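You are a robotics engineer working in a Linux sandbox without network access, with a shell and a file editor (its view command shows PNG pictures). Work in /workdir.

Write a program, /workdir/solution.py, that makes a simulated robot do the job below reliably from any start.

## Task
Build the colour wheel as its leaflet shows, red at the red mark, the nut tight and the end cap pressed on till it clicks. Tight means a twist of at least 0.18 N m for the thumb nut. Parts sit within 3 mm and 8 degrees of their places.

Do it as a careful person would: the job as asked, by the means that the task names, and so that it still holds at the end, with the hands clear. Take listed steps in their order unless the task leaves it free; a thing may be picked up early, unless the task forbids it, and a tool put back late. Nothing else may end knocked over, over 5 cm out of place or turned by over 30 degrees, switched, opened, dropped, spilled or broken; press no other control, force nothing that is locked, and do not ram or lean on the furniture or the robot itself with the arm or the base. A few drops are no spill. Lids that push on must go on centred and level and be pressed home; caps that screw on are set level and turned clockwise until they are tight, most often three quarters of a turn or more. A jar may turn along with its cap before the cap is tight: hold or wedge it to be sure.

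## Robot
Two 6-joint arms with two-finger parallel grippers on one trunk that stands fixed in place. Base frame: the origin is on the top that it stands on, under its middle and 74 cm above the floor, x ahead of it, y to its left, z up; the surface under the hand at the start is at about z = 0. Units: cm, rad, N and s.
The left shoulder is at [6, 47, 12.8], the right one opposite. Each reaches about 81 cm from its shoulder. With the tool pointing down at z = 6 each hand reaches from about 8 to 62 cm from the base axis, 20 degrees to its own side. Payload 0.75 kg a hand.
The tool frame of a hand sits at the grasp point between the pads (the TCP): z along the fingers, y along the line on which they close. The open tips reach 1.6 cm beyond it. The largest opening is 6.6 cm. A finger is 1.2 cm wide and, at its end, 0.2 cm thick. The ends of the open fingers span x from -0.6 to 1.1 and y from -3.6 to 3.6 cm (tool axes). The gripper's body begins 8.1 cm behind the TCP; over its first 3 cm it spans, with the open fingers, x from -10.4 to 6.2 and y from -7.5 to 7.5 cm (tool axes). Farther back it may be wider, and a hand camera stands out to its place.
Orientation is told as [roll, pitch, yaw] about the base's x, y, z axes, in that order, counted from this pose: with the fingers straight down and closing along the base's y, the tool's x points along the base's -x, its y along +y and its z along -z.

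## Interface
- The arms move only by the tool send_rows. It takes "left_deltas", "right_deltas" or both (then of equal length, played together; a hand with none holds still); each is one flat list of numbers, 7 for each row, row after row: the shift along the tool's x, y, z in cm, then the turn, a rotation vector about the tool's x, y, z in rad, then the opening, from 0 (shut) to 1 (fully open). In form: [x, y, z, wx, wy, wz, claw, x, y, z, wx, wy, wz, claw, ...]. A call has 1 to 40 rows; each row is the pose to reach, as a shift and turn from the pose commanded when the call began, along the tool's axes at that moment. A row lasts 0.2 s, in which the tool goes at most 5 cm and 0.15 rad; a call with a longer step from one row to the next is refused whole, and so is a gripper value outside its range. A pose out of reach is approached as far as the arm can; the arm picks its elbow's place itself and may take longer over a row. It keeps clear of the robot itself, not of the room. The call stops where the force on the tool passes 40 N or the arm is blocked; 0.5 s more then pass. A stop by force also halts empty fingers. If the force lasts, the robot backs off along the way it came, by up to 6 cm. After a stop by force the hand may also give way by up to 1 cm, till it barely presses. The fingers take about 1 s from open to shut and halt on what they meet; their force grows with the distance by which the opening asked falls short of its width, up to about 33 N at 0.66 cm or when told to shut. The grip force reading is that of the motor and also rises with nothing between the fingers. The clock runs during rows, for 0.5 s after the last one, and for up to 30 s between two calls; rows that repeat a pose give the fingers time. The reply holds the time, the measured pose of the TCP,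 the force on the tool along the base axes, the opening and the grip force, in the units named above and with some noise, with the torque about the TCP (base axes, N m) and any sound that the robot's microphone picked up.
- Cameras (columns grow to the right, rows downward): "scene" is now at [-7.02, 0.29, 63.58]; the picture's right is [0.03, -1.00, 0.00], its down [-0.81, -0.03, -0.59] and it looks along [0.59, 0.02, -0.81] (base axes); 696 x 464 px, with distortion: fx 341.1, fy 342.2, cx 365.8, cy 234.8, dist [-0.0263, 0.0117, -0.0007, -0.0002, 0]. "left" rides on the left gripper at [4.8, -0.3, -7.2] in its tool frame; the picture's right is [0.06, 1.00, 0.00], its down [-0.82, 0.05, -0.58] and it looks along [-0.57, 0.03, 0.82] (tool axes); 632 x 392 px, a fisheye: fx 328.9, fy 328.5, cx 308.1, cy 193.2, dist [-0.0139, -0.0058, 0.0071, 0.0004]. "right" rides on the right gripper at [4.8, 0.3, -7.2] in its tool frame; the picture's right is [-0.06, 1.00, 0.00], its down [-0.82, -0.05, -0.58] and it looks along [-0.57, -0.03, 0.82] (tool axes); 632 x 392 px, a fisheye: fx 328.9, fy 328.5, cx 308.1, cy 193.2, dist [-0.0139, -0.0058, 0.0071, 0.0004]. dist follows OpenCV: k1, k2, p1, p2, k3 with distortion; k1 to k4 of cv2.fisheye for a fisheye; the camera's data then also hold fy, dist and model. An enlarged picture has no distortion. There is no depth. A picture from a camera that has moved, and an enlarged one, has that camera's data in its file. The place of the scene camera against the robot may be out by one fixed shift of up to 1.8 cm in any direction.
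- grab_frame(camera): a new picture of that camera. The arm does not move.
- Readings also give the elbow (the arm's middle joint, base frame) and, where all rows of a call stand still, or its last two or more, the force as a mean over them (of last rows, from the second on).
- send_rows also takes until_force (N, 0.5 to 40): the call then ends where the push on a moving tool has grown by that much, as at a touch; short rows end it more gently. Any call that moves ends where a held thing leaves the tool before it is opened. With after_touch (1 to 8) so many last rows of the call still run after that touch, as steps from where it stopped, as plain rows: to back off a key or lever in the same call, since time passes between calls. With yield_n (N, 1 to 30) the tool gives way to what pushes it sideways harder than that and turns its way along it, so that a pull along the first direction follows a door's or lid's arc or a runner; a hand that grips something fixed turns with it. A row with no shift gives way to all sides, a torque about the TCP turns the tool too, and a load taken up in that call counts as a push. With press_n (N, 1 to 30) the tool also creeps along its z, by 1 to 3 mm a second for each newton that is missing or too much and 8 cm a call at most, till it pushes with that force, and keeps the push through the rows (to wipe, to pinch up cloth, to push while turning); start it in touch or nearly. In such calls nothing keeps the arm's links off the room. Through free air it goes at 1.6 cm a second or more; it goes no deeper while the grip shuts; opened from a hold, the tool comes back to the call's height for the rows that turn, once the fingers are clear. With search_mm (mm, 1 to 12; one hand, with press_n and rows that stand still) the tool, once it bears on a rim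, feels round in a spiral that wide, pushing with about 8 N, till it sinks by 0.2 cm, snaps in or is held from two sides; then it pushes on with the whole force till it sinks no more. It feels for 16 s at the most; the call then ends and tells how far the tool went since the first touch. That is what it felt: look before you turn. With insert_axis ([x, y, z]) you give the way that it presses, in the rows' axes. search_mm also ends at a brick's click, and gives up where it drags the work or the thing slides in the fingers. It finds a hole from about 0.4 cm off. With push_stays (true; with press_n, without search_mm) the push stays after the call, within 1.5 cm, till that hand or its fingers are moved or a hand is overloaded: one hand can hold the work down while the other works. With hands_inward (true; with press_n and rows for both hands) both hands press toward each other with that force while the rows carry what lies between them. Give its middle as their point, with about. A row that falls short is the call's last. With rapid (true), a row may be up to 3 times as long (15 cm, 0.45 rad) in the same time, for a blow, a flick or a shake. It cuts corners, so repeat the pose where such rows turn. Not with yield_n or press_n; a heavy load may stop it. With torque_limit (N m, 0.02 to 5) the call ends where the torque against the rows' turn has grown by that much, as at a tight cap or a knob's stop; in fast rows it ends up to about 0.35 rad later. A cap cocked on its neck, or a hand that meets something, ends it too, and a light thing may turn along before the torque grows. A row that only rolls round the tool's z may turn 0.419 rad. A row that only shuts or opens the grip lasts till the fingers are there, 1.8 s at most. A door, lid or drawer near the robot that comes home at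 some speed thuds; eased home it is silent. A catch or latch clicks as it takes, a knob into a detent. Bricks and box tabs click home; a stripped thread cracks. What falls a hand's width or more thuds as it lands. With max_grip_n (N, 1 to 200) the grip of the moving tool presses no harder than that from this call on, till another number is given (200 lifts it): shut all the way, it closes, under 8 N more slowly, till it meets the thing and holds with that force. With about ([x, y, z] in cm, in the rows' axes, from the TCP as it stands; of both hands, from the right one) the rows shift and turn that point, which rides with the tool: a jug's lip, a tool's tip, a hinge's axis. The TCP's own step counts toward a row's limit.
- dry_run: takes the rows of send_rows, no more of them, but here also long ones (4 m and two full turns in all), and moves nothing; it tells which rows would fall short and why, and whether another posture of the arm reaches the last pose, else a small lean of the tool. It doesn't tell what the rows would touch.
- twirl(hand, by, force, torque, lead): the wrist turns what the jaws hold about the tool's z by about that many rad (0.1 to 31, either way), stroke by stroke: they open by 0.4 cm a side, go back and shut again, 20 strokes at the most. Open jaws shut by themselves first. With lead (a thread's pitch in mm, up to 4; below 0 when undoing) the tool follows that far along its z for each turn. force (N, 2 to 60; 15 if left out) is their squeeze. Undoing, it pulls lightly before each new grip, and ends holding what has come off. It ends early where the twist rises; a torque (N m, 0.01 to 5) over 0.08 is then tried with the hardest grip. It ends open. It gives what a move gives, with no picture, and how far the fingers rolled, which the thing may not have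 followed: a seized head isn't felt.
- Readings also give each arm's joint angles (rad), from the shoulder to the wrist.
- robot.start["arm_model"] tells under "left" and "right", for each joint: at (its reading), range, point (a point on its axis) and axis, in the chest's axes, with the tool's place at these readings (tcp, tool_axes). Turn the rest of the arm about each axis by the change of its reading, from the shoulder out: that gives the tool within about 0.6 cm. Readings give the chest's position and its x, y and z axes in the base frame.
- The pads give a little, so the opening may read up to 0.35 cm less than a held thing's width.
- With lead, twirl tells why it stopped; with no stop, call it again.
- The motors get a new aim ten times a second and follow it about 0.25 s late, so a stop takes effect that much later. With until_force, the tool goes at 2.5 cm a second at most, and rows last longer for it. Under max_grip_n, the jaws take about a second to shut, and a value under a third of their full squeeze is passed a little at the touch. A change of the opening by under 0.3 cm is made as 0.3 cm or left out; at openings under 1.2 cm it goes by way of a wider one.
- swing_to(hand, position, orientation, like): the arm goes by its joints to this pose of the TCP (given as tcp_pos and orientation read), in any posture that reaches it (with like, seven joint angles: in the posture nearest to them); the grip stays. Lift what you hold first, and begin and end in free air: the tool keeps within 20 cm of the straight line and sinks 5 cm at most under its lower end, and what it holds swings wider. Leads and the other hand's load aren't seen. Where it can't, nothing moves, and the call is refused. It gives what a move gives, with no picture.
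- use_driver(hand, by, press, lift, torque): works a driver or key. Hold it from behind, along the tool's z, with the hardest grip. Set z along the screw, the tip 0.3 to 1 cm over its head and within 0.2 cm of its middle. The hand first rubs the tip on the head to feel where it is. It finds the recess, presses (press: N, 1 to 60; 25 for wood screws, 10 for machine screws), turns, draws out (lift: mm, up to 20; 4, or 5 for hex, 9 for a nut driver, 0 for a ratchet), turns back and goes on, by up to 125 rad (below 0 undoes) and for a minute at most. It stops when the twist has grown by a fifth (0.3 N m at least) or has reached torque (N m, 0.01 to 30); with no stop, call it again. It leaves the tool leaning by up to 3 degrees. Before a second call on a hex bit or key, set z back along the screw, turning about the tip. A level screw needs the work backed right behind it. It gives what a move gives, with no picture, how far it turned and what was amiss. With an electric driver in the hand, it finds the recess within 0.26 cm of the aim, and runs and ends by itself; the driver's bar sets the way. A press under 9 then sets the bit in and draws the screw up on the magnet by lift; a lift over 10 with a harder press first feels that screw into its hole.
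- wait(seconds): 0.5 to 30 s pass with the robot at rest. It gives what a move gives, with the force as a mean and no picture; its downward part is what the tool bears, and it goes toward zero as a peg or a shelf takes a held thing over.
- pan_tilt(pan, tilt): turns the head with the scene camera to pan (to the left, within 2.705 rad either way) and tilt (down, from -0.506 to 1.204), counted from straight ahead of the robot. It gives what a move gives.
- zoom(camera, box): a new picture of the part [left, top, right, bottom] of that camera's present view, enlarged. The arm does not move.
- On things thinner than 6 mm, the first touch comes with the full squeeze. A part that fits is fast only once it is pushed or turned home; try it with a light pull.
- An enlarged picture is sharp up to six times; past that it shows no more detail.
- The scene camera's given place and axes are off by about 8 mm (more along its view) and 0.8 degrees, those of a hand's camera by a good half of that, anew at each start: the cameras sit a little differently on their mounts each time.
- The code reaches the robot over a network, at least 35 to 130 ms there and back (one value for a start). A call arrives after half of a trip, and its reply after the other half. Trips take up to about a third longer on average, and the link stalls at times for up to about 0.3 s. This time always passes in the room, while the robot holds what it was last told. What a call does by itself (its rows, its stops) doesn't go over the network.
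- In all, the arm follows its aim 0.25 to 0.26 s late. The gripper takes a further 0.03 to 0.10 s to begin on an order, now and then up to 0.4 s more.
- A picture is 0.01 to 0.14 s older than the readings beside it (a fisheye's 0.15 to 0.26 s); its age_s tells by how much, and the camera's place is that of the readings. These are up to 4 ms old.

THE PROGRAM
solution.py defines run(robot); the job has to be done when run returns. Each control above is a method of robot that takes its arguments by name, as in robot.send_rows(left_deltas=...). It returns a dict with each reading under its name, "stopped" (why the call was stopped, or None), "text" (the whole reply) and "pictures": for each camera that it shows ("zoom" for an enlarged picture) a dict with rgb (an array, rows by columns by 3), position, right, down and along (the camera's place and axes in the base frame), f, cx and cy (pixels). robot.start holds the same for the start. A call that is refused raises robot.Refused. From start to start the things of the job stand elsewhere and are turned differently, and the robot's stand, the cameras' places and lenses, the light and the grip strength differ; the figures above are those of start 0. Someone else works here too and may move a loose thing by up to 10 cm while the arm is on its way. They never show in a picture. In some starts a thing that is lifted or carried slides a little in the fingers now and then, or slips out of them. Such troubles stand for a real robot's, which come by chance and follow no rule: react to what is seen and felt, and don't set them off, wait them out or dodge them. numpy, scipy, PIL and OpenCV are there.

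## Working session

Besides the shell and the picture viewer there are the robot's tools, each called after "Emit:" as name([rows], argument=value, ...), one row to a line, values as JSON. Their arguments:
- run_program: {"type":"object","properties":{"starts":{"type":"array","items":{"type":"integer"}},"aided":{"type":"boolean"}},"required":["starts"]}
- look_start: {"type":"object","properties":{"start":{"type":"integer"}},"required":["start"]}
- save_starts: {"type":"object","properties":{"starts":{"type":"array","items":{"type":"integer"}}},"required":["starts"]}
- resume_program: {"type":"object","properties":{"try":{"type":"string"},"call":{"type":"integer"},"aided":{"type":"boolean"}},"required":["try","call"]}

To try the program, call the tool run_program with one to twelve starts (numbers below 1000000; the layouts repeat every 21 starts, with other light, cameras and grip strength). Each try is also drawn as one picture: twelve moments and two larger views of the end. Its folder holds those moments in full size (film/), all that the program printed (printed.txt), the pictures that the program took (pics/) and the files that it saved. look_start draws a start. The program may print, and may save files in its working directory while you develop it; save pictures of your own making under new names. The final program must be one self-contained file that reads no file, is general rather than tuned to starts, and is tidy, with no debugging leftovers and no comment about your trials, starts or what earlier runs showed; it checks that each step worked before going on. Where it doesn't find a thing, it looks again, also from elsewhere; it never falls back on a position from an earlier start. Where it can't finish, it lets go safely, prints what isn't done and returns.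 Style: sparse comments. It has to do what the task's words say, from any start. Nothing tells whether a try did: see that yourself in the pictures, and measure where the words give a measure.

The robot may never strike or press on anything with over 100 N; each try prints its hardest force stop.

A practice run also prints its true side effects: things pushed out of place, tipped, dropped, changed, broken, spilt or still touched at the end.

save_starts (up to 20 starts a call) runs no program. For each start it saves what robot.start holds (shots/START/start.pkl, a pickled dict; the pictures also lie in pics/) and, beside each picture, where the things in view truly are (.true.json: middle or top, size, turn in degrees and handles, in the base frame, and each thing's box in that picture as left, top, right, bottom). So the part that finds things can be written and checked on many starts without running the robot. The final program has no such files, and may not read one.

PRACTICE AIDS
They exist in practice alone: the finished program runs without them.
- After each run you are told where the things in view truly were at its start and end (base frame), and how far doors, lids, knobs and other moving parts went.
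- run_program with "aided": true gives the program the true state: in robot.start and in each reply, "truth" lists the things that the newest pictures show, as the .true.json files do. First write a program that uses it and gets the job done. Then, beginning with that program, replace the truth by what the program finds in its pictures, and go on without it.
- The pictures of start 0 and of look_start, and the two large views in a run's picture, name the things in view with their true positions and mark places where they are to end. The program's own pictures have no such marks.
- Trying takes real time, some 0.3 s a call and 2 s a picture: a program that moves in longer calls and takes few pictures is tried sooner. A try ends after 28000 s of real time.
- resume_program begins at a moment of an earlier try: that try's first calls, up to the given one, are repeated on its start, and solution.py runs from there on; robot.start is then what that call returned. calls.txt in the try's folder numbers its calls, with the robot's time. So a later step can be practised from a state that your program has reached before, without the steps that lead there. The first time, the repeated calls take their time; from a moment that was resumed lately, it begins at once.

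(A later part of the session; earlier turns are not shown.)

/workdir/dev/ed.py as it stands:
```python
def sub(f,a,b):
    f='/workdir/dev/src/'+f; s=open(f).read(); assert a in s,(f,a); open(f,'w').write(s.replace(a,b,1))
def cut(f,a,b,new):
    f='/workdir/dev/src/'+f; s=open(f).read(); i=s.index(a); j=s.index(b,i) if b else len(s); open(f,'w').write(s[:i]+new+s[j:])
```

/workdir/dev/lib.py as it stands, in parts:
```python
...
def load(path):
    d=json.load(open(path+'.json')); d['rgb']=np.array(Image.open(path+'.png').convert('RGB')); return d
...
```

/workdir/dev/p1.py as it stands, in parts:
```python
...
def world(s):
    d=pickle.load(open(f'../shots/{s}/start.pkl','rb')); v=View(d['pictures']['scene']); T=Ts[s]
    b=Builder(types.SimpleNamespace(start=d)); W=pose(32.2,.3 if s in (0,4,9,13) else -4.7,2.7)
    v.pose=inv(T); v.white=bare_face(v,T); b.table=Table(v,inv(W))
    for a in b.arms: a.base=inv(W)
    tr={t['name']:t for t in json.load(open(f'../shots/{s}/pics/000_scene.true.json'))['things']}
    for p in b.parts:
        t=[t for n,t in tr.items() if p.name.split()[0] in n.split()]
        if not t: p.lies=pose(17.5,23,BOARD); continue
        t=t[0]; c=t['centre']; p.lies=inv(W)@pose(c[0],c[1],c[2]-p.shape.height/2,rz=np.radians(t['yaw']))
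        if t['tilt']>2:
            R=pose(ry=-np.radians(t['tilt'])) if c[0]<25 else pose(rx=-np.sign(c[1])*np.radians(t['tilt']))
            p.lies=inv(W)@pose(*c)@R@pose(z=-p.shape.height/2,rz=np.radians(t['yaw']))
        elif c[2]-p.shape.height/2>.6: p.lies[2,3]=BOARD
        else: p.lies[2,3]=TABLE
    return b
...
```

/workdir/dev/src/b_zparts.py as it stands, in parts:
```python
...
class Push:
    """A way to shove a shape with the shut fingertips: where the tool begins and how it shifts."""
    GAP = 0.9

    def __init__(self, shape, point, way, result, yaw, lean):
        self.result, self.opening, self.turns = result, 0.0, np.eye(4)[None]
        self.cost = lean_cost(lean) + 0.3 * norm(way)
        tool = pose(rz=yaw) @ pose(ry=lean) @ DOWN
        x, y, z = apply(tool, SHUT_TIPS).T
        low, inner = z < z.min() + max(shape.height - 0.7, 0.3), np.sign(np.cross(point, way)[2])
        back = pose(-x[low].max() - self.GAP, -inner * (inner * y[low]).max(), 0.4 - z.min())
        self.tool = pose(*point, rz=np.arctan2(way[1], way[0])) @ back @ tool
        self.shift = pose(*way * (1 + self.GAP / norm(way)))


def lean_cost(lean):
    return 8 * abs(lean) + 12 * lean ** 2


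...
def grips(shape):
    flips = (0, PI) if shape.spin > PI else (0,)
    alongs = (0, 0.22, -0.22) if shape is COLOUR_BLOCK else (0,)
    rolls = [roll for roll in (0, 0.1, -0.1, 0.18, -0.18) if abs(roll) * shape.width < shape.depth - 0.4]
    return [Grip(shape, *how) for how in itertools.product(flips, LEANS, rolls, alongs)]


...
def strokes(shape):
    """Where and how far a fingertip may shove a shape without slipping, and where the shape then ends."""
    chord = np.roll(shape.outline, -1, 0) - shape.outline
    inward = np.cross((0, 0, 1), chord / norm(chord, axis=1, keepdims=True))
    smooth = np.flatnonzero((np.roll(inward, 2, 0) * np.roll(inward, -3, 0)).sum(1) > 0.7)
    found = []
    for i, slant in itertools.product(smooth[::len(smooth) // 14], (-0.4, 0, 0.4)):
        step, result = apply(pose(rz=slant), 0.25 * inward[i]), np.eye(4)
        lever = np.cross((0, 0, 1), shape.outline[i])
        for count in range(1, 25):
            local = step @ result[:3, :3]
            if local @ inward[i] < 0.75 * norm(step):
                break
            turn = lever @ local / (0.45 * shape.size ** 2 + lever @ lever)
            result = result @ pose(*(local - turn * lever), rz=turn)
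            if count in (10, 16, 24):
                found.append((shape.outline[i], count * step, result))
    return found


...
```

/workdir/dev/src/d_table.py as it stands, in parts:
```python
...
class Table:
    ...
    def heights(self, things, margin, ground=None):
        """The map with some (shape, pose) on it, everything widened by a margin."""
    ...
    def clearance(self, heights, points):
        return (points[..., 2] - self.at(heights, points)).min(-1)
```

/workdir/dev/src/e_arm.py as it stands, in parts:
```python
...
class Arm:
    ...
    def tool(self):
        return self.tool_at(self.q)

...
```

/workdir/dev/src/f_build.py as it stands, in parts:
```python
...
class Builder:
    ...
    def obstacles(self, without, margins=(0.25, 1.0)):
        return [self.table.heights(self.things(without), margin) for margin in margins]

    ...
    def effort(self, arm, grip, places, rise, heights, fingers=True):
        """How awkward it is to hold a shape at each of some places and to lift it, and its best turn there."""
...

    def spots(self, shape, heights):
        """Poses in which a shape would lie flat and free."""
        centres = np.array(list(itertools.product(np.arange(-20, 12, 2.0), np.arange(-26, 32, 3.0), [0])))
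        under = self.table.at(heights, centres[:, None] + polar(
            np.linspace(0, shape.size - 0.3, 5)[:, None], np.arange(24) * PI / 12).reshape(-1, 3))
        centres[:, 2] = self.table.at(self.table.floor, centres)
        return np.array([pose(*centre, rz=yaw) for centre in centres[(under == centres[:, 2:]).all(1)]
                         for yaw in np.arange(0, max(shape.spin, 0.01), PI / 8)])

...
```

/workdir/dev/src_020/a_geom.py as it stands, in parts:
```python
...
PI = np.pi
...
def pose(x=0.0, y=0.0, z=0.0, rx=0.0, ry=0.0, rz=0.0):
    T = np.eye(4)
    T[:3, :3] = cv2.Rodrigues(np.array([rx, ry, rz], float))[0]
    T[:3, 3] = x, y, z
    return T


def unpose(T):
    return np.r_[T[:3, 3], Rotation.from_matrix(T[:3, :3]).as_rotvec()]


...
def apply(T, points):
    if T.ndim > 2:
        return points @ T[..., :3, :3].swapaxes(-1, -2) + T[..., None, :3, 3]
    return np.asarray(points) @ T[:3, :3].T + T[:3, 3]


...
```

```bash
cd /workdir/dev; cat src/c_view.py src/d_find.py src/d_table.py; cat dev.py lib.py
```

```text
# ---------------------------------------------------------------- pictures

HIDDEN = 250.0


class View:
    """A picture with its lens, and a map of what covers what."""

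    def __init__(self, picture):
        self.image = picture["rgb"].astype(np.float32)
        self.size = np.array(self.image.shape[1::-1])
        self.f = np.array([picture["f"], picture.get("fy", picture["f"])])
        self.centre = np.array([picture["cx"], picture["cy"]])
        self.model, self.k = picture.get("model"), picture.get("dist")
        self.stated = frame([picture["right"], picture["down"], picture["along"]], picture["position"])
        self.levels = np.zeros(self.image.shape[:2], np.float32)
        self.shadow = 0.6 if self.model == "fisheye" else 0.2

    def project(self, points):
        xy, z, k = points[..., :2], points[..., 2:], self.k
        if self.model == "fisheye":
            r = norm(xy, axis=-1, keepdims=True) + 1e-9
            t = np.minimum(np.arctan2(r, z), 1.5)
            xy = xy / r * t * np.polyval([k[3], k[2], k[1], k[0], 1], t * t)
        else:
            xy = np.clip(xy / np.maximum(z, 0.1), -20, 20)
            if self.model:
                r2 = np.minimum((xy * xy).sum(-1, keepdims=True), 3)
                p = np.array([k[3], k[2]])
                xy = xy * (np.polyval([k[4], k[1], k[0], 1], r2) + 2 * (xy @ p)[..., None]) + r2 * p
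        return xy * self.f + self.centre

    def normals(self, T, points, tangents):
        uv = self.project(apply(T, points))
        along = self.project(apply(T, points + 0.01 * tangents)) - uv
        return uv, along[:, ::-1] * (1, -1) / (norm(along, axis=1, keepdims=True) + 1e-12)

    def sample(self, uv):
        return cv2.remap(self.image, uv.astype(np.float32), None, cv2.INTER_LINEAR, borderMode=cv2.BORDER_REPLICATE)

    @staticmethod
    def level_at(levels, uv):
        return cv2.remap(levels, uv.astype(np.float32), None, cv2.INTER_NEAREST, borderValue=HIDDEN)

    def paint(self, levels, points, level, margin=0):
        corners = np.rint(self.project(points) * 8).astype(np.int32)
        cv2.fillPoly(levels, [corners], level, shift=3)
        if margin:
            cv2.polylines(levels, [corners], True, level, 2 * margin, shift=3)

    def cover(self, shape, T, level, levels=None, margin=0):
        levels = self.levels if levels is None else levels
        for z in np.linspace(shape.foot, shape.height, int(4 + 20 * shape.height / shape.size ** 1.5)):
            self.paint(levels, apply(T, shape.outline + (0, 0, z)), level - 0.5, margin)
        self.paint(levels, apply(T, shape.outline + (0, 0, shape.height)), level)

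    def cover_fingers(self, tool, width):
        for side in (-1, 1):
            hull = self.project(apply(tool, finger_hull(side, width)))
            for a, b in zip(hull, hull[1:]):
                corners = cv2.convexHull(np.rint(np.vstack([a, b])).astype(np.int32))
                cv2.fillPoly(self.levels, [corners], HIDDEN)
                cv2.polylines(self.levels, [corners], True, HIDDEN, int(self.f[0] / 70))

    def top_view(self, T, centre, half, z, scale):
        """The plane at height z around centre, x along the rows and y along the columns."""
        x, y = (np.arange(-h, h + 1e-6, scale) + c for c, h in zip(centre, half))
        grid = np.stack(np.broadcast_arrays(x[:, None], y[None], z), -1)
        uv = self.project(apply(T, grid))
        return grid, self.sample(uv), self.level_at(self.levels, uv) == 0

    def responses(self, T, rows, span, levels):
        """How much each edge shows at each half pixel across it."""
        uv, normal = self.normals(T, rows[:, :3], rows[:, 3:6])
        across = uv[:, None] + np.arange(-span - 4, span + 4.1, 0.5)[:, None] * normal[:, None]
        along = normal[:, None, ::-1] * (1, -1)
        strip = sum(self.sample(across + k * along) for k in (-1, 0, 1))
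        strip /= strip.mean((1, 2), keepdims=True) + 60

        def at(k):
            return strip[:, 8 + k:strip.shape[1] - 8 + k]

        def dip(half, inner):
            floor = sum(at(k) for k in range(-inner, inner + 1)) / (2 * inner + 1)
            return 2 * (np.minimum(at(half), at(-half)) - floor).min(-1)

        kind = rows[:, 6:7]
        response = np.where(kind == STEP, norm(at(2) - at(-2), axis=-1), np.where(kind == LINE, dip(6, 1), dip(8, 4)))
        hidden = self.level_at(levels, across) > rows[:, 7:8]
        hidden = maximum_filter1d(hidden, 7, axis=1)[:, 8:-8]
        return uv, normal, np.where(hidden, 0, np.maximum(response, 0)), ~hidden[:, 2 * span]

    def jacobian(self, T, rows, uv, normal):
        shifted = [self.project(apply(T @ pose(*e), rows[:, :3])) for e in np.eye(6) * 1e-4]
        return ((np.array(shifted) - uv) * normal).sum(-1).T / 1e-4

    def fit(self, T, model, sigma, spans, faint=0.05):
        """Refines the pose T of a model in the camera's frame; sigma tells how far off it may be.

        Wide spans are searched at random, narrow ones by least squares. Returns the pose,
        the share of the visible edges that were found, and their number.
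        """
        prior, sure = T, np.diag(1 / np.square(sigma))
        random = np.random.default_rng(0)
        for span in spans:
            rows, levels = model(T)
            uv, normal, response, visible = self.responses(T, rows, span, levels)
            if visible.sum() < 10:
                return T, 0.0, 0
            J = self.jacobian(T, rows, uv, normal)
            away = unpose(inv(prior) @ T)
            step = np.zeros(6)
            if span > 6:
                score = np.clip(response / (4 * faint), 0, 1) * rows[:, 8:9]
                spread = np.linalg.cholesky(inv(J[visible].T @ J[visible] * 9 / span ** 2 / visible.sum() + sure))
                for scale in (0.7, 0.45, 0.3, 0.18, 0.1):
                    blur = max(1.0, span * scale * 0.3)
                    soft = gaussian_filter1d(maximum_filter1d(score, int(2 * blur) | 1, axis=1), blur, axis=1)
                    tries = step + random.normal(size=(600, 6)) @ spread.T * scale
                    column = np.clip(np.rint((tries @ J.T + span) * 2).astype(int), 0, 4 * span)
                    total = soft[np.arange(len(J)), column].sum(1) - 0.5 * (np.square(tries + away) @ sure).sum(1)
                    step = tries[np.argsort(-total)[:6]].mean(0)
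            else:
                offsets = np.arange(-span, span + 0.1, 0.5)
                peaks = np.where(response[:, 1:-1] >= np.maximum(response[:, 2:], response[:, :-2]), response[:, 1:-1], 0)
                j = 1 + np.argmax(peaks * np.exp(-0.5 * (offsets[1:-1] / span) ** 2), 1)
                i = np.arange(len(J))
                a, b, c = response[i, j - 1], response[i, j], response[i, j + 1]
                found = offsets[j] + np.clip(0.25 * (a - c) / np.minimum(a - 2 * b + c, -1e-6), -0.3, 0.3)
                strength = np.clip((peaks[i, j - 1] - faint) / (2 * faint), 0, 1) * visible * (np.minimum(a, c) > 0)
                for _ in range(6):
                    w = rows[:, 8] * strength / (1 + ((found - J @ step) * 5 / span) ** 2)
                    step = np.linalg.solve(J.T @ (J * w[:, None]) + sure, J.T @ (w * found) - sure @ away)
            T = T @ pose(*step)
        good = ((strength > 0) & (abs(found - J @ step) < 1.0)).sum()
        return T, good / visible.sum(), good

    def fit_shape(self, shape, T, sigma, spans):
        def model(T):
            levels = np.zeros_like(self.levels)
            self.paint(levels, apply(T, shape.outline + (0, 0, shape.height)), 1.0)
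            levels = cv2.erode(levels, np.ones((5, 5), np.uint8))
            return shape.edges(self, T), np.maximum(levels, self.levels)
        return self.fit(T, model, sigma, spans, shape.faint)

    def fit_wheel(self, T, placed, sigma, spans):
        def model(T):
            levels, rows = np.zeros_like(self.levels), [PRINT]
            for shape, seat in sorted(placed, key=lambda item: item[0].height + item[1][2, 3]):
                level = 10 * (shape.height + seat[2, 3])
                self.cover(shape, T @ seat, level, levels)
                if len(shape.holes) == 2:
                    rows.append(moved(seat, shape.edges(self, T @ seat, level, 0.3)[::2]))
            self.cover(POST, T, 10 * POST_TOP, levels)
            return np.vstack(rows), np.maximum(levels, self.levels)
        return self.fit(T, model, sigma, spans)


# ---------------------------------------------------------------- finding things

def find_wheel(view, guess, reach, fitted=()):
    """The pose of the wheel in the camera's frame, sought by its pale rim within reach of a guess."""
    scale = 0.25
    grid, top, seen = view.top_view(guess, (0, 0), (reach + 14, reach + 14), 0, scale)
    pale = np.log(top[..., 2] + 10)
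    pale[~seen] = pale[seen].mean()
    r = np.hypot(*np.mgrid[-52:53, -52:53]) * scale
    face, around = (r < RIM) & (r > (9.6 if fitted else -1)), (r > RIM) & (r < 13)
    score = cv2.matchTemplate(pale, (face / face.sum() - around / around.sum()).astype(np.float32), cv2.TM_CCORR)
    i, j = np.unravel_index(score.argmax(), score.shape)
    centred = guess @ pose(*grid[i + 52, j + 52])
    angles = np.arange(180) * PI / 90
    rim = view.sample(view.project(apply(centred, polar(np.linspace(9.2, 11, 7)[:, None], angles))))
    red = np.clip(np.log((rim[..., 0] + 5) / (rim[..., 1] + 5)) - 0.55, 0, 0.4).sum(0)
    turn = np.angle((red * np.exp(1j * angles)).sum())
    fits = [view.fit_wheel(centred @ pose(rz=a), fitted, (1, 1, 1, 0.05, 0.05, 0.08), (30, 15, 8, 4, 3, 2))
            for a in (turn, wrap(8 * turn) / -8 + turn)]
    return max(fits, key=lambda fit: fit[2])


def tones(rgb, white):
    """Log lightness, redness and blueness against the wheel's bare face."""
    c = np.log((rgb + 8) / (white + 8))
    return np.stack([c.mean(-1), c[..., 0] - c[..., 1], c[..., 2] - c[..., 1]], -1)


def likeness(tone, part, shadow):
    """1 where a tone fits a part's colour, which a shadow may darken by the given amount."""
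    colour, leeway = part.colour, 2 if part.shape is HUB else 1
    light = tone[..., 0] - colour[0]
    light = np.where(light < 0, np.minimum(light + shadow, 0), light)
    hue = np.array(colour[1:])
    strength = np.clip(tone[..., 1:] @ hue / (hue @ hue), 0.7, 1.2)
    off = norm(tone[..., 1:] - strength[..., None] * hue, axis=-1)
    return np.exp(-0.5 * ((light / (0.22 + 0.3 * norm(hue))) ** 2 + (off / (0.09 + 0.08 * norm(hue))) ** 2) / leeway ** 2)


def stencils(shape, yaw, scale):
    """Filters that score a shape's face against its surroundings, and its holes."""
    half = int((shape.size + 0.9) / scale)
    face, holes = np.zeros((2, 2 * half + 1, 2 * half + 1), np.uint8)

    def cells(points):
        return np.rint((apply(pose(rz=yaw), points)[:, 1::-1] / scale + half) * 8).astype(np.int32)

    cv2.fillPoly(face, [cells(shape.outline)], 1, shift=3)
    for hole in shape.holes:
        cv2.circle(holes, cells(hole[None])[0].tolist(), int(6.4 * shape.bore / scale), 1, -1, shift=3)
    around = cv2.distanceTransform(1 - face, cv2.DIST_L2, 3) * scale
    band = (around > 0.1) & (around < 0.8)
    face = cv2.erode(face, np.ones((3, 3), np.uint8)) > cv2.dilate(holes, np.ones((3, 3), np.uint8))
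    face, band, holes = (np.float32(cells / max(cells.sum(), 1)) for cells in (face, band, holes))
    return face - 0.6 * band, holes - 2 * face


def bare_face(view, T):
    uv = view.project(apply(T, polar(np.array([[6.3], [8.5], [10]]), np.arange(60) * PI / 30)))
    return np.median(view.sample(uv)[view.level_at(view.levels, uv) == 0], 0)


def candidates(view, part, centre, half, foot, scale, count):
    """Likely flat poses of a part around centre, with their scores, the best first."""
    shape = part.shape
    grid, top, seen = view.top_view(inv(view.pose), centre, np.add(half, shape.size + 1), foot + shape.height, scale / 2)
    grid, seen, top = grid[::2, ::2], seen[::2, ::2], cv2.GaussianBlur(top, (0, 0), 1.0)[::2, ::2]
    tone = tones(top, view.white).astype(np.float32)
    like = (likeness(tone, part, view.shadow) * seen).astype(np.float32)
    plug = cv2.getStructuringElement(cv2.MORPH_ELLIPSE, (int(1.3 / scale) | 1,) * 2)
    dark = np.clip(cv2.morphologyEx(tone[..., 0].copy(), cv2.MORPH_BLACKHAT, plug) / 0.7, 0, 1)
    dark *= cv2.morphologyEx(like, cv2.MORPH_CLOSE, plug)
    by_face, by_holes = (0.1, 1.0) if shape is HUB else (1.0, 0.5)  # the hub has the colour of the board
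    best, best_yaw = np.full(like.shape, -1.0), np.zeros(like.shape)
    for yaw in np.arange(0, max(shape.spin, 0.01), 4 * scale / shape.size) if like.max() > 0.3 else []:
        face, holes = stencils(shape, yaw, scale)
        score = by_face * cv2.filter2D(like, -1, face) + by_holes * cv2.filter2D(dark, -1, holes)
        best_yaw[score > best] = yaw
        best = np.maximum(best, score)
    best[(abs(grid[..., :2] - centre) > half).any(-1)] = -1
    found = []
    while len(found) < count and best.max() > 0.15:
        i = np.unravel_index(best.argmax(), best.shape)
        found.append((best[i], pose(*grid[i][:2], foot, rz=best_yaw[i])))
        best[norm(grid - grid[i], axis=-1) < 2] = -1
    return found


def colour_match(view, part, T):
    """How well the top face of a part that lies at T in the camera's frame shows its colour."""
    shape = part.shape
    uv = view.project(apply(T, np.multiply.outer((0.68, 0.85), shape.outline) + (0, 0, shape.height)))
    seen = view.level_at(view.levels, uv) == 0
    return likeness(tones(view.sample(uv), view.white), part, view.shadow)[seen].sum() / max(seen.sum(), seen.size / 2)


def measure(view, part, guess, table):
    """Refines a rough pose of a part. Returns how well it fits, and the pose."""
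    shape, eye = part.shape, view.pose[:3, 3]
    low, high = table.support(shape, guess)
    tilt, fits = 0.2 if high > low else 0.02, []
    for foot in np.linspace(low, high, 2 * max(1, round(high - low)) + 1)[1::2]:
        top = apply(guess, (0, 0, shape.height))
        top = eye + (top - eye) * (foot + shape.height - eye[2]) / (top[2] - eye[2])
        span = int(np.clip(view.f[0] / norm(top - eye) * (0.3 + 2 * tilt), 4, 30))
        spans = [s for s in (span, span // 2) if s > 6] + [min(span, 5), 3, 2]
        T, share, _ = view.fit_shape(shape, inv(view.pose) @ pose(*top - (0, 0, shape.height), rz=yaw_of(guess)),
                                     (0.4, 0.4, 0.1 + 2 * tilt, tilt, tilt, 0.12), spans)
        fits.append((share * colour_match(view, part, T) ** 0.5, view.pose @ T))
    return max(fits, key=lambda fit: fit[0])


def locate(views, part, table):
    """The best fitting pose of a part in any of some (view, centre, half size, height), and how well it fits."""
    coarse = min(0.4, part.shape.width / 8)
    rough = [(score, view, T) for view, centre, half, foot in views
             for score, T in candidates(view, part, centre, half, foot, coarse, 4)]
    rough.sort(key=lambda item: -item[0])
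    fits = [(0.0, None)]
    for score, view, T in rough[:6]:
        if score > 0.55 * rough[0][0] and max(fit for fit, _ in fits) < 0.9:
            for _, T in candidates(view, part, T[:2, 3], (1, 1), T[2, 3], coarse / 2.5, 1):
                flips = (0, PI) if part.shape.spin > PI else (0,)
                fits += [measure(view, part, T @ pose(rz=flip), table) for flip in flips]
    return max(fits, key=lambda fit: fit[0])
# ---------------------------------------------------------------- the table

class Table:
    """What stands where, as a map of heights."""
    CELL, CORNER, SIZE = 0.25, np.array([-60.0, -90.0]), (480, 720)

    def __init__(self, view, base, shoulders):
        grid, top, seen = view.top_view(inv(view.pose), (0, 0), (30, 60), BOARD, 0.25)
        tone = tones(cv2.GaussianBlur(top, (0, 0), 1), view.white)
        wood = (tone[..., 1] - tone[..., 2] > 0.22) & (tone[..., 1] > 0.05) & (tone[..., 2] < -0.1) & seen
        wood = cv2.morphologyEx(wood.astype(np.uint8), cv2.MORPH_OPEN, np.ones((5, 5), np.uint8))
        wood[norm(grid[..., :2], axis=-1) < RIM + 1] = 1
        labels = cv2.connectedComponents(wood)[1]
        wood = labels == labels[120, 240]
        local = apply(inv(base), grid[wood])
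        spans = []
        for axis in (0, 1):
            counts, bins = np.histogram(local[:, axis], np.arange(-100, 100, 0.5))
            full = np.flatnonzero(counts > 0.5 * np.percentile(counts[counts > 0], 70))
            spans.append((bins[full[0]], bins[full[-1] + 1]))
        (near, far), (right, left) = self.spans = spans
        cells = np.stack(np.indices(self.SIZE), -1) * self.CELL + self.CORNER
        x, y, _ = np.moveaxis(apply(inv(base), np.dstack([cells, np.zeros(self.SIZE)])), -1, 0)
        self.floor = self.surface = np.where((x > near) & (y > right) & (y < left), BOARD, TABLE).astype(np.float32)
        leaflets = np.where(x > far, BOARD + 1.25 * (x - far), TABLE)
        walls = np.where(np.hypot(x, y) < 4, 80, np.where(abs(y) > 58, 12, TABLE))
        self.robot = [(FOOT, base)] + [(shape, base @ pose(*at[:2])) for at in shoulders for shape in (MOUNT, SHOULDER)]
        self.fixed = np.maximum.reduce([self.floor, leaflets, walls]).astype(np.float32)

    def at(self, heights, points):
        cells = np.clip(np.rint((points[..., :2] - self.CORNER) / self.CELL).astype(int), 0, np.subtract(self.SIZE, 1))
        return heights[cells[..., 0], cells[..., 1]]

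    def support(self, shape, T):
        """The lowest and the highest at which a shape may rest there."""
        under = self.at(self.surface, apply(T, 1.15 * shape.outline))
        core = self.at(self.surface, apply(T, polar(min(shape.size, 1.2), np.arange(8) * PI / 4)))
        if under.max() > BOARD + 0.1:
            return min(under.min(), 0.0), under.max()
        return core.min() if core.min() == under.max() else under.min(), under.max()

    def heights(self, things, margin, ground=None):
        """The map with some (shape, pose) on it, everything widened by a margin."""
        heights = (self.fixed if ground is None else ground).copy()
        for top, shape, T in sorted(((apply(T, shape.outline)[:, 2].max() + shape.height, shape, T)
                                     for shape, T in things), key=lambda item: item[0]):
            cells = (apply(T, shape.outline)[:, :2] - self.CORNER) / self.CELL
            cv2.fillPoly(heights, [np.rint(cells[:, ::-1]).astype(np.int32)], float(top))
        width = 2 * round(margin / self.CELL) + 1
        return cv2.dilate(heights, cv2.getStructuringElement(cv2.MORPH_ELLIPSE, (width, width)))

    def clearance(self, heights, points):
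        return (points[..., 2] - self.at(heights, points)).min(-1)


# ---- dev only
import pickle, time, traceback, os
np.set_printoptions(suppress=True, precision=2, linewidth=200)
LOG = []
NOTES = open("notes.txt", "w")
def note(*a):
    a = [np.r_[x[:3], np.degrees(x[3:])] if isinstance(x, np.ndarray) and x.shape == (6,) and a[0] != "calib" else round(float(x), 2) if isinstance(x, (float, np.floating)) else x for x in a]
    print(f"#{CALL0 + len(LOG)}", *a, file=NOTES, flush=True)
CALL0 = 0
class Rec:
    def __init__(s, r): s.r = r; s.start = r.start; s.Refused = r.Refused
    def __getattr__(s, n):
        def f(**k):
            r = getattr(s.r, n)(**k)
            LOG.append((n, k, {a: b for a, b in r.items() if a != "pictures"}))
            if r.get("stopped"): note("STOP", r["stopped"])
            for l in r["text"].splitlines():
                if not l.startswith(("t:", "left", "right", "chest", "head", "every row", "stopped in")) and n not in ("zoom", "grab_frame"): note("TEXT", l)
            return r
        return f
VIEWS = []
def _wrap(name):
    old = getattr(View, name)
    def f(self, *a, **k):
        r = old(self, *a, **k)
        VIEWS.append((getattr(self, "call", -1), name, r, [x for x in a if isinstance(x, np.ndarray)], next((n for n, s in SHAPES.items() if s is a[0]), None)))
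        return r
    setattr(View, name, f)
SHAPES = {n: globals()[n] for n in "COLOUR_BLOCK SHADE_BLOCK HUB POINTER COLLAR NUT CAP".split()}
_wrap("fit_shape"); _wrap("fit_wheel")
_init = View.__init__
def _vi(self, p): _init(self, p); self.call = CALL0 + len(LOG)
View.__init__ = _vi
POSES = {}
def _keep(cls, name):
    old = getattr(cls, name)
    def f(self, *a, **k):
        v = old(self, *a, **k)
        POSES[v.call] = {n: getattr(v, n, None) for n in ("pose", "mount", "white")}; POSES[v.call]["width"] = getattr(self, "width", None)
        return v
    setattr(cls, name, f)
_keep(Arm, "look"); _keep(Builder, "close_up"); _keep(Builder, "overview")
def state(b):
    return dict(call=CALL0 + len(LOG), b={k: v for k, v in b.__dict__.items() if k not in ("robot", "arms", "parts", "placed", "table", "active", "lens", "held", "grip", "setback")},
                lens={k: v for k, v in b.lens.__dict__.items() if k not in ("image", "levels")},
                arms=[{k: v for k, v in a.__dict__.items() if k != "robot"} for a in b.arms], lies=[p.lies for p in b.parts],
                placed=[b.parts.index(p) for p in b.placed], active=b.arms.index(b.active) if b.active else None)
STATES = {}
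def check(b, tag):
    STATES[tag] = pickle.loads(pickle.dumps(state(b))); note("CHECKPOINT", tag)
def restore(robot, run, tag):
    global CALL0
    d = pickle.load(open(f"/workdir/runs/{run}/log.pkl", "rb")); s = d["states"][tag]; CALL0 = s["call"]
    b = Builder.__new__(Builder); b.__dict__.update(s["b"]); b.robot = robot; b.arms = []; b.setback = (Trouble, robot.Refused, np.linalg.LinAlgError)
    for x in s["arms"]:
        a = Arm.__new__(Arm); a.__dict__.update(x); a.setbacks = []; a.snapped = False; a.robot = robot; b.arms.append(a)
    b.parts = leaflet(); b.held = b.grip = b.aim = None; b.wheel_lost = False
    for p, l in zip(b.parts, s["lies"]): p.lies = l
    b.placed = [b.parts[i] for i in s["placed"]]; b.active = None if s["active"] is None else b.arms[s["active"]]
    b.table = Table.__new__(Table); b.table.__dict__.update(d["table"]); b.table.robot = [(FOOT, b.arms[0].base)] + [(h, b.arms[0].base @ pose(*a.shoulder[:2])) for a in b.arms for h in (MOUNT, SHOULDER)]; b.lens = View.__new__(View); b.lens.__dict__.update(s["lens"])
    return b
def dump(b):
    pickle.dump(dict(log=LOG, views=VIEWS, poses=POSES, states=STATES, table={k: v for k, v in b.table.__dict__.items() if k != "robot"} if b and b.table else None, call0=CALL0), open("log.pkl", "wb"))
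import os,glob,json,pickle,sys
from PIL import Image
_d=os.path.dirname(os.path.abspath(__file__))
note=lambda *a:None
exec(compile(''.join(open(f).read() for f in sorted(glob.glob(_d+'/src/*.py'))),'sol','exec'))
np.set_printoptions(suppress=True,precision=3,linewidth=170)
def load(path):
    d=json.load(open(path+'.json')); d['rgb']=np.array(Image.open(path+'.png').convert('RGB')); return d
def draw(v,items,s=2,mask=True):
    im=v.image.copy()
    if mask: im[v.levels>=HIDDEN,2]+=50
    im=cv2.resize(np.clip(im,0,255).astype(np.uint8),None,fx=s,fy=s,interpolation=cv2.INTER_CUBIC)
    for T,P in items:
        for u in v.project(apply(T,P[:,:3])):
            cv2.circle(im,tuple(np.rint(((u+.5)*s-.5)*8).astype(int).tolist()),6,(0,255,0),-1,cv2.LINE_AA,3)
    return im
def grid(ims,cols,out='/tmp/a.png'):
    H=max(i.shape[0] for i in ims); W=max(i.shape[1] for i in ims); rows=-(-len(ims)//cols)
    o=np.zeros((rows*H,cols*W,3),np.uint8)
    for k,i in enumerate(ims): o[k//cols*H:k//cols*H+i.shape[0],k%cols*W:k%cols*W+i.shape[1]]=i
    Image.fromarray(o).save(out)
import types
def runlog(run): return pickle.load(open(f'{_d}/../runs/{run}/log.pkl','rb'))
def view_of(run,call,d=None):
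    d=d or runlog(run); calls=[d['call0']+i for i,l in enumerate(d['log'],1) if l[0] in('zoom','grab_frame')]
    fs=sorted(glob.glob(f'{_d}/../runs/{run}/pics/*.json'),key=lambda f:int(os.path.basename(f).split('_')[0])); f=fs[len(fs)-len(calls)+calls.index(call)][:-5]
    v=View(load(f)); v.__dict__.update(d['poses'].get(call,{}))
    if getattr(v,'mount',None) is not None: v.cover_fingers(inv(v.mount),v.width)
    return v
def table_of(d):
    t=Table.__new__(Table); t.__dict__.update(d["table"]); t.surface=t.floor; A=d["states"]["ready"]["arms"]; t.robot=[(FOOT,A[0]["base"])]+[(h,A[0]["base"]@pose(*a["shoulder"][:2])) for a in A for h in (MOUNT,SHOULDER)]; return t
```

```bash
cd /workdir/dev; export OMP_NUM_THREADS=1 OPENBLAS_NUM_THREADS=1; sed -i 's/b.table=Table(v,inv(W))/b.table=Table(v,inv(W),[a.shoulder for a in b.arms])/; s/types.SimpleNamespace(start=d)/types.SimpleNamespace(start=d,Refused=ValueError)/' p1.py; (python p1.py 0 1 2 3 4 5 6 7 8 9 > /tmp/pa.txt 2>&1 &  python p1.py 10 11 12 13 14 15 16 17 18 19 > /tmp/pb.txt 2>&1; wait); cat /tmp/pa.txt /tmp/pb.txt
```

```text
0 3 [ 20.5  53.5 -42.   42.5]  [yellow 20 l 20 ->-8,-14] [purple 17 r 20]
1 5 [ 20.5  53.5 -47.   37. ]  [red 21 r 10R ->-6,-26] [yellow 17 l 0 ->-8,13] [green 16 l 0 ->-8,13] [blue 20 l 20R ->-4,31] [white 18 l 0 ->-8,13]
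2 10 [ 20.5  53.5 -47.   37.5]  [yellow 26 l 26R ->-8,13]
   !!blue block [-29.4    33.6    -2.7     0.      0.     -1.571] [purple 12 r 20] [white 18 l 0 ->-8,13] [pointer 17 r 6R ->-4,-26]
3 6 [ 20.5  53.5 -47.   37.5]  [yellow 25 l 20R ->-8,13] [green 17 l 0 ->-8,13] [white 18 l 0 ->-8,13]
4 1 [ 20.5  53.5 -42.   42.5]  [yellow 10 l 20] [purple 10 r 20] [pink 11 l 20]
5 2 [ 20.5  53.5 -47.   37.5]  [yellow 20 l 11 ->-8,13] [white 19 l 0 ->-8,13]
6 10 [ 20.5  53.5 -47.   35. ]  [yellow 21 l 6R ->-8,13] [blue 19 r 20 ->-8,-26] [purple 37 r 14P ->-8,-37] [purple 23 r 11] [white 18 l 0 ->-8,13]
7 13 [ 20.5  53.5 -46.5  37.5]  [red 33 r 14P ->-10,-37] [red 18 r 20R ->-6,-26] [yellow 16 l 0 ->-8,13] [purple 35 r 34P ->-20,-12] [white 18 l 0 ->-8,13]
8 2 [ 20.5  53.5 -46.5  37.5]  [yellow 16 l 0 ->-8,13] [white 18 l 0 ->-8,13]
9 7 [ 20.5  53.5 -42.   42.5]  [yellow 12 l 11] [blue 37 l 15R ->-8,31] [purple 20 r 20 ->-8,13] [pointer 11 l 20]
10 7 [ 20.5  53.5 -47.   37.5]  [yellow 16 l 0 ->-8,13] [blue 25 l 15R ->-4,31] [white 18 l 0 ->-8,13]
11 3 [ 20.5  53.5 -47.   37.5]  [red 18 r 11R ->-6,-20] [yellow 16 l 0 ->-8,13] [white 18 l 0 ->-8,13]
12 2 [ 20.5  53.5 -47.   37.5]  [yellow 18 l 0 ->-8,13] [white 18 l 0 ->-8,13]
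13 0 [ 20.5  53.5 -42.   42.5]  [yellow 10 l 20] [purple 10 r 20] [pointer 13 l 20]
14 3 [ 20.5  53.5 -47.   37.5]  [red 22 r 21R ->-8,-26] [yellow 16 l 0 ->-8,13] [white 18 l 0 ->-8,13]
15 9 [ 20.5  53.5 -47.   37.5]  [yellow 16 l 0 ->-8,13] [blue 21 l 20R ->-6,31] [purple 39 r 34P ->-10,-29] [purple 12 r 11] [white 18 l 0 ->-8,13]
16 2 [ 20.5  53.5 -47.   37. ]  [red 10 r 11] [yellow 19 l 11 ->-8,13] [white 18 l 0 ->-8,13]
17 6 [ 20.5  53.5 -47.   37.5]  [red 22 r 10R ->-6,-26] [yellow 16 l 0 ->-8,13] [white 18 l 0 ->-8,13] [pointer 30 l 26P ->14,-2]
18 2 [ 20.5  53.5 -47.   37.5]  [red 22 r 26R ->-6,-23] [yellow 19 l 11 ->-8,13] [purple 9 r 20]
19 6 [ 20.5  53.5 -46.5  37.5]  [red 22 r 26R ->-6,-26] [yellow 16 l 0 ->-8,13] [green 10 l 11] [blue 14 l 0R ->-6,31] [purple 19 r 20] [white 18 l 0 ->-8,13]
```

```bash
cd /workdir/dev; python - <<'P'
import json
for s in (2,):
    for t in json.load(open(f'../shots/{s}/pics/000_scene.true.json'))['things']: print(t['name'],t['centre'],t['yaw'],t['tilt'])
P
grep -n "blue" ../runs/020_start2/notes.txt | head -30; ls ../shots/2/pics; ls ../runs | tail -12
```

```text
red colour block [19.4, -24.8, 1.4] -110.0 13
orange colour block [33.7, -46.9, 1.7] 9.0 0
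yellow colour block [5.4, 13.2, 0.8] 22.0 0
green colour block [33.2, 27.8, 1.7] -85.0 0
teal colour block [33.5, -28.7, 1.7] -82.0 0
blue colour block [2.8, 28.9, 0.8] -90.0 0
purple colour block [19.8, -37.8, 1.4] -108.0 15
pink colour block [49.0, 28.3, 1.7] -119.0 0
white shade block [41.9, 17.3, 2.3] -96.0 0
grey shade block [45.8, -32.0, 2.3] 159.0 0
black shade block [38.7, 39.5, 1.9] -142.0 14
brown shade block [41.0, -21.2, 2.3] 116.0 0
wooden hub [32.5, 17.7, 2.8] -90.0 0
pointer [49.9, -7.7, 1.3] -72.0 0
steel collar [49.2, -18.2, 1.3] -90.0 0
thumb nut [50.1, -23.0, 1.6] 142.0 0
9:#38 found blue block 0.99 [-29.24  33.65  -2.71   0.14  -0.38 -90.06]
161:#213 plan blue block 46.9 left [  5.29   1.43   1.89 -18.54  27.75  65.71] [-29.24  33.65  -2.71   0.14  -0.38 -90.06] [-29.24  36.24  -2.72  -0.01  -0.38 -45.64] None
163:#216 found blue block 0.91 [-29.29  33.6   -2.67   0.11  -0.47 -90.23]
168:#226 plan blue block 29.38 left [ 0.96  0.1   2.01 -5.58 31.49 -1.58] [-29.27  36.19  -2.71  -0.18  -0.85 -45.66] [-6.  31.  -1.8  0.   0.  90. ] set_down
170:#229 found blue block 0.94 [-29.63  36.08  -2.64  -0.03  -0.03 -59.01]
171:#229 TROUBLE no hand can bring the blue block to its place
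172:#231 TROUBLE no hand can bring the blue block to its place
173:#232 TROUBLE no hand can bring the blue block to its place
174:#233 TROUBLE no hand can bring the blue block to its place
175:#234 TROUBLE no hand can bring the blue block to its place
176:#235 TROUBLE no hand can bring the blue block to its place
177:#236 TROUBLE no hand can bring the blue block to its place
178:#237 TROUBLE no hand can bring the blue block to its place
179:#238 TROUBLE no hand can bring the blue block to its place
180:#239 TROUBLE no hand can bring the blue block to its place
187:<run_path>.Trouble: the blue block could not be fitted
000_left.json
000_left.png
000_left.true.json
000_right.json
000_right.png
000_right.true.json
000_scene.json
000_scene.png
000_scene.true.json
018_start4
019_start1
019_start2
019_start6
019_start7
020_start1
020_start2
020_start6
020_start7
021_start2
022_start2
023_start2
```

View /workdir/shots/2/pics/000_scene.png

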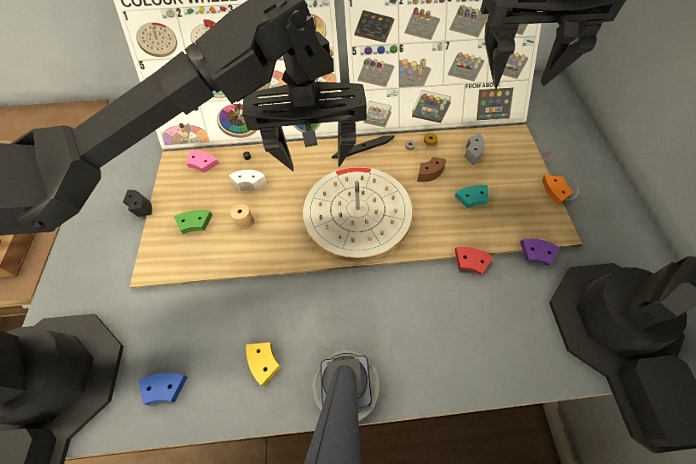

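```bash
cd /workdir/dev; export OMP_NUM_THREADS=1 OPENBLAS_NUM_THREADS=1; cat > /tmp/q1.py <<'P'
import sys; sys.path.insert(0,'/workdir/dev')
from p1 import *
b=world(2); p=b.parts[5]; shape=p.shape; heights=b.obstacles(p); arm=b.arms[1]
print('wrist',arm.wrist,arm.shoulder, arm.stretch)
ways=list(itertools.product(b.arms,grips(shape)))
t=[(w[1].cost+b.effort(*w,p.lies[None],4,heights)[0][0]) for w in ways]; print(min(t))
results = np.array([[p.lies @ result @ pose(rz=a) for a in (0, -0.25, 0.25)] for *_, result in strokes(shape)])
later = np.min([way[1].cost + b.effort(*way, results.reshape(-1, 4, 4), 4, heights)[0] for way in ways], 0).reshape(-1,3)
out=[]
for i,st in enumerate(strokes(shape)):
    best=(np.inf,)
    for yaw, lean in itertools.product(np.arange(16) * PI / 8, (0.35,-.35, 0.45, -0.45,.6, -0.6,-.7)):
        push=Push(shape,*st,yaw,lean)
        e=b.effort(arm,push,np.array([p.lies,p.lies@push.shift]),4,heights)[0].max()+push.cost
        if e<best[0]: best=(e,yaw,lean)
    if best[0]<np.inf: print(i,unpose(results[i,0])[[0,1,5]],later[i],np.array(best))
print(len(strokes(shape)))
P
python /tmp/q1.py
```

```text
wrist [ -0.008   0.003 -19.976] [ 5.981 47.002 12.81 ] 60.582395794812754
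inf
0 [-30.54   35.503  -1.803] [inf inf inf] [11.336  3.927  0.45 ]
1 [-31.037  36.571  -1.992] [inf inf inf] [12.3    3.927  0.6  ]
2 [-31.497  37.761  -2.305] [inf inf inf] [18.507  3.927  0.6  ]
3 [-30.495  34.724  -1.965] [inf inf inf] [11.556  3.534  0.45 ]
4 [-30.991  35.128  -2.241] [inf inf inf] [12.52   3.534  0.6  ]
5 [-31.072  35.296  -1.739] [inf inf inf] [9.326 3.927 0.45 ]
6 [-31.952  36.328  -1.882] [inf inf inf] [12.771  3.534  0.6  ]
7 [-32.93   37.654  -2.134] [inf inf inf] [16.737  0.393 -0.7  ]
8 [-30.991  34.613  -1.935] [inf inf inf] [9.304 3.534 0.45 ]
9 [-31.741  35.078  -2.206] [inf inf inf] [12.181  3.534  0.6  ]
10 [-31.564  34.849  -1.59 ] [inf inf inf] [9.587 3.534 0.45 ]
11 [-32.856  35.607  -1.607] [inf inf inf] [12.438  3.534  0.6  ]
12 [-34.567  36.635  -1.639] [inf inf inf] [17.997  3.534  0.6  ]
13 [-31.554  34.301  -1.822] [inf inf inf] [ 9.497  0.393 -0.45 ]
14 [-32.704  34.746  -2.026] [inf inf inf] [12.376  3.142  0.6  ]
15 [-31.694  34.195  -1.376] [inf inf inf] [9.944 3.142 0.45 ]
16 [-31.894  33.675  -1.609] [inf inf inf] [9.164 3.142 0.45 ]
17 [-33.386  33.739  -1.643] [inf inf inf] [13.183  0.    -0.6  ]
18 [-35.367  33.858  -1.704] [inf inf inf] [15.191  3.142  0.6  ]
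19 [-31.612  33.124  -1.831] [inf inf inf] [10.954  5.89  -0.45 ]
20 [-31.689  32.987  -1.38 ] [inf inf inf] [12.318  2.749  0.45 ]
21 [-32.968  32.568  -1.219] [inf inf inf] [15.179  2.749  0.6  ]
22 [-34.502  31.997  -0.942] [inf inf inf] [19.574  5.89  -0.7  ]
23 [-31.625  32.478  -1.618] [inf inf inf] [9.355 2.356 0.45 ]
24 [-32.968  31.831  -1.659] [inf inf inf] [12.536  2.356  0.6  ]
25 [-34.765  31.013  -1.735] [inf inf inf] [17.117  5.498 -0.7  ]
26 [-31.145  32.586  -1.237] [inf inf inf] [12.772  2.356  0.6  ]
27 [-31.989  32.066  -0.98 ] [inf inf inf] [18.865  5.498 -0.7  ]
28 [-31.204  31.958  -1.447] [inf inf inf] [14.06   1.963  0.6  ]
31 [-29.855  31.234  -1.704] [34.193 19.823    inf] [15.384  0.785  0.6  ]
32 [-30.22   29.891  -1.816] [24.5   19.069    inf] [18.155  3.927 -0.7  ]
34 [-29.484  31.711  -1.899] [20.187 16.29  40.974] [15.709  0.393  0.6  ]
35 [-29.576  30.851  -2.146] [14.175 13.441 19.906] [16.159  0.393  0.6  ]
47 [-27.297  32.709  -1.802] [16.147 13.793 22.92 ] [34.164  0.     0.6  ]
48 [-26.186  32.14   -1.993] [11.011  9.452 14.918] [34.614  0.     0.6  ]
49 [-24.94   31.446  -2.315] [5.771 5.684 6.625] [35.214  0.     0.6  ]
52 [-27.028  32.93   -1.469] [25.953 15.725 19.48 ] [24.231  3.534 -0.7  ]
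53 [-25.613  32.582  -1.382] [15.544 12.132 14.225] [24.681  3.534 -0.7  ]
54 [-26.969  33.447  -1.708] [15.518 15.158 20.3  ] [31.235  0.     0.6  ]
55 [-25.556  33.297  -1.825] [11.145 10.883 11.831] [32.414  0.     0.6  ]
56 [-23.768  33.028  -2.034] [6.917 5.379 7.844] [34.061  0.     0.6  ]
58 [-27.13   33.739  -1.321] [   inf 17.925 16.35 ] [18.354  3.142 -0.7  ]
59 [-25.892  33.876  -1.118] [13.316 15.596 10.765] [18.804  3.142 -0.7  ]
60 [-27.001  34.299  -1.55 ] [19.942 16.191 20.547] [18.653  2.749 -0.7  ]
61 [-25.566  34.729  -1.531] [13.231 11.481 12.487] [19.103  2.749 -0.7  ]
62 [-23.661  35.321  -1.497] [7.604 8.796 7.069] [19.703  2.749 -0.7  ]
63 [-27.869  35.517  -1.466] [  inf   inf 20.52] [14.654  5.498  0.6  ]
64 [-27.03   36.689  -1.376] [21.919    inf 15.567] [15.104  5.498  0.6  ]
65 [-28.135  35.658  -1.71 ] [inf inf inf] [17.076  1.963 -0.7  ]
66 [-27.326  36.796  -1.83 ] [inf inf inf] [29.389  1.963 -0.7  ]
68 [-28.722  35.416  -1.914] [inf inf inf] [14.812  4.712  0.6  ]
69 [-28.43   35.473  -1.277] [   inf    inf 19.407] [12.645  5.498  0.6  ]
70 [-28.637  35.958  -1.499] [inf inf inf] [11.953  5.105  0.6  ]
71 [-28.235  37.375  -1.437] [   inf    inf 34.905] [14.961  1.963 -0.6  ]
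72 [-27.792  39.253  -1.321] [   inf    inf 43.008] [16.565  4.712  0.6  ]
73 [-28.968  35.933  -1.743] [inf inf inf] [12.827  4.712  0.6  ]
74 [-28.623  37.235  -1.888] [inf inf inf] [22.377  1.571 -0.6  ]
75 [-29.2    35.791  -1.32 ] [   inf    inf 22.405] [11.373  5.105  0.45 ]
76 [-29.203  36.947  -1.117] [34.539    inf 18.521] [11.823  5.105  0.45 ]
77 [-29.486  36.096  -1.549] [inf inf inf] [9.172 4.712 0.45 ]
78 [-29.556  37.592  -1.529] [inf inf inf] [12.719  4.32   0.6  ]
79 [-29.68   39.581  -1.493] [inf inf inf] [14.874  4.32   0.6  ]
80
```

```bash
cd /workdir/dev; export OMP_NUM_THREADS=1 OPENBLAS_NUM_THREADS=1; cat ed.py; python - <<'P'
from ed import *
sub('src/b_zparts.py','''    GAP = 0.9

    def __init__(self, shape, point, way, result, yaw, lean):
        self.result, self.opening, self.turns = result, 0.0, np.eye(4)[None]
        self.cost = lean_cost(lean) + 0.3 * norm(way)
''','''    GAP, opening, tool, turns = 0.9, 0.0, np.eye(4), np.eye(4)[None]

    def __init__(self, shape, point, way, result, yaw, lean):
        self.result, self.cost = result, lean_cost(lean) + 0.3 * norm(way)
''')
sub('src/b_zparts.py','''    """Where and how far a fingertip may shove a shape without slipping, and where the shape then ends."""
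''','''    """For each stroke that shoves a shape without slipping: the pushes with all turns and leans of the tool."""
    stances = list(itertools.product(np.arange(16) * PI / 8, (0, 0.25, -0.25, 0.45, -0.45, 0.58, -0.58, -0.68)))
''')
sub('src/b_zparts.py','''                found.append((shape.outline[i], count * step, result))
''','''                found.append([Push(shape, shape.outline[i], count * step, result, *stance) for stance in stances])
''')
cut('src/f_build.py','''        shape = part.shape
        results = np.array([[part.lies @ result''','''    def spots(self''','''        shape, lies = part.shape, part.lies
        results = np.array([[lies @ pushes[0].result @ pose(rz=a) for a in (0, -0.25, 0.25)] for pushes in strokes(shape)])
        later = np.min([way[1].cost + self.effort(*way, results.reshape(-1, 4, 4), 4, heights)[0] for way in ways], 0)
        later, results = np.minimum(later, 45).reshape(-1, 3).mean(1), results[:, 0]
        later += 0.7 * (norm((results - self.wheel)[:, :2, 3], axis=1) - norm((lies - self.wheel)[:2, 3]))
        later += 20 * np.maximum(0, -0.3 - self.table.clearance(heights[0], apply(results, shape.outline)))
        for arm, (pushes, result, onward) in itertools.product(self.arms, zip(strokes(shape), results, later)):
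            tools = np.array([push.tool for push in pushes])
            costs = np.max([self.effort(arm, Push, at @ tools, 4, heights)[0] for at in (lies, lies @ pushes[0].shift)], 0)
            costs += [push.cost for push in pushes]
            yield costs.min() + onward, arm, pushes[costs.argmin()], lies, result, None

''')
P
sed -n '/def shoves/,/def choose/p' src/f_build.py; (python p1.py 2 6 7 > /tmp/pa.txt 2>&1 &  python p1.py 15 17 9 > /tmp/pb.txt 2>&1; wait); cat /tmp/pa.txt /tmp/pb.txt
```

```text
def sub(f,a,b):
    f='/workdir/dev/src/'+f; s=open(f).read(); assert a in s,(f,a); open(f,'w').write(s.replace(a,b,1))
def cut(f,a,b,new):
    f='/workdir/dev/src/'+f; s=open(f).read(); i=s.index(a); j=s.index(b,i) if b else len(s); open(f,'w').write(s[:i]+new+s[j:])
    def shoves(self, part, ways, heights):
        """Plans that shove a part to where it is easier to take, allowing for a turn that is not foreseen."""
        shape = part.shape
        results = np.array([[part.lies @ result @ pose(rz=a) for a in (0, -0.25, 0.25)] for *_, result in strokes(shape)])
        later = np.min([way[1].cost + self.effort(*way, results.reshape(-1, 4, 4), 4, heights)[0] for way in ways], 0)
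        later, results = np.minimum(later, 45).reshape(-1, 3).mean(1), results[:, 0]
        later += 0.7 * (norm((results - self.wheel)[:, :2, 3], axis=1) - norm((part.lies - self.wheel)[:2, 3]))
        later += 20 * np.maximum(0, -0.3 - self.table.clearance(heights[0], apply(results, shape.outline)))
        for i in later.argsort()[:30]:
            for yaw, lean in itertools.product(np.arange(8) * PI / 4, (0, 0.25, -0.25, 0.45, -0.45, -0.6)):
                push = Push(shape, *strokes(shape)[i], yaw, lean)
                for arm in self.arms:
                    effort = self.effort(arm, push, np.array([part.lies, part.lies @ push.shift]), 4, heights)[0].max()
                    yield push.cost + effort + later[i], arm, push, part.lies, results[i], None

    def spots(self, shape, heights):
        """Poses in which a shape would lie flat and free."""
        centres = np.array(list(itertools.product(np.arange(-20, 12, 2.0), np.arange(-26, 32, 3.0), [0])))
        under = self.table.at(heights, centres[:, None] + polar(
            np.linspace(0, shape.size - 0.3, 5)[:, None], np.arange(24) * PI / 12).reshape(-1, 3))
        centres[:, 2] = self.table.at(self.table.floor, centres)
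        return np.array([pose(*centre, rz=yaw) for centre in centres[(under == centres[:, 2:]).all(1)]
                         for yaw in np.arange(0, max(shape.spin, 0.01), PI / 8)])

    def choose(self, part):
2 12 [ 20.5  53.5 -47.   37.5]  [yellow 26 l 26R ->-8,13]
   !!blue block [-29.4    33.6    -2.7     0.      0.     -1.571] [purple 12 r 20] [white 18 l 0 ->-8,13] [pointer 17 r 6R ->-4,-26]
6 11 [ 20.5  53.5 -47.   35. ]  [yellow 21 l 6R ->-8,13] [blue 19 r 20 ->-8,-26] [purple 37 r 14P ->-8,-37] [purple 23 r 11] [white 18 l 0 ->-8,13]
7 14 [ 20.5  53.5 -46.5  37.5]  [red 33 r 14P ->-10,-37] [red 18 r 20R ->-6,-26] [yellow 16 l 0 ->-8,13] [purple 35 r 34P ->-20,-12] [white 18 l 0 ->-8,13]
15 10 [ 20.5  53.5 -47.   37.5]  [yellow 16 l 0 ->-8,13] [blue 21 l 20R ->-6,31] [purple 39 r 34P ->-10,-29] [purple 12 r 11] [white 18 l 0 ->-8,13]
17 7 [ 20.5  53.5 -47.   37.5]  [red 22 r 10R ->-6,-26] [yellow 16 l 0 ->-8,13] [white 18 l 0 ->-8,13] [pointer 30 l 26P ->14,-2]
9 8 [ 20.5  53.5 -42.   42.5]  [yellow 12 l 11] [blue 37 l 15R ->-8,31] [purple 20 r 20 ->-8,13] [pointer 11 l 20]Traceback (most recent call last):
  File "<stdin>", line 2, in <module>
  File "/workdir/dev/ed.py", line 2, in sub
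    f='/workdir/dev/src/'+f; s=open(f).read(); assert a in s,(f,a); open(f,'w').write(s.replace(a,b,1))
                               ~~~~^^^
FileNotFoundError: [Errno 2] No such file or directory: '/workdir/dev/src/src/b_zparts.py'
```

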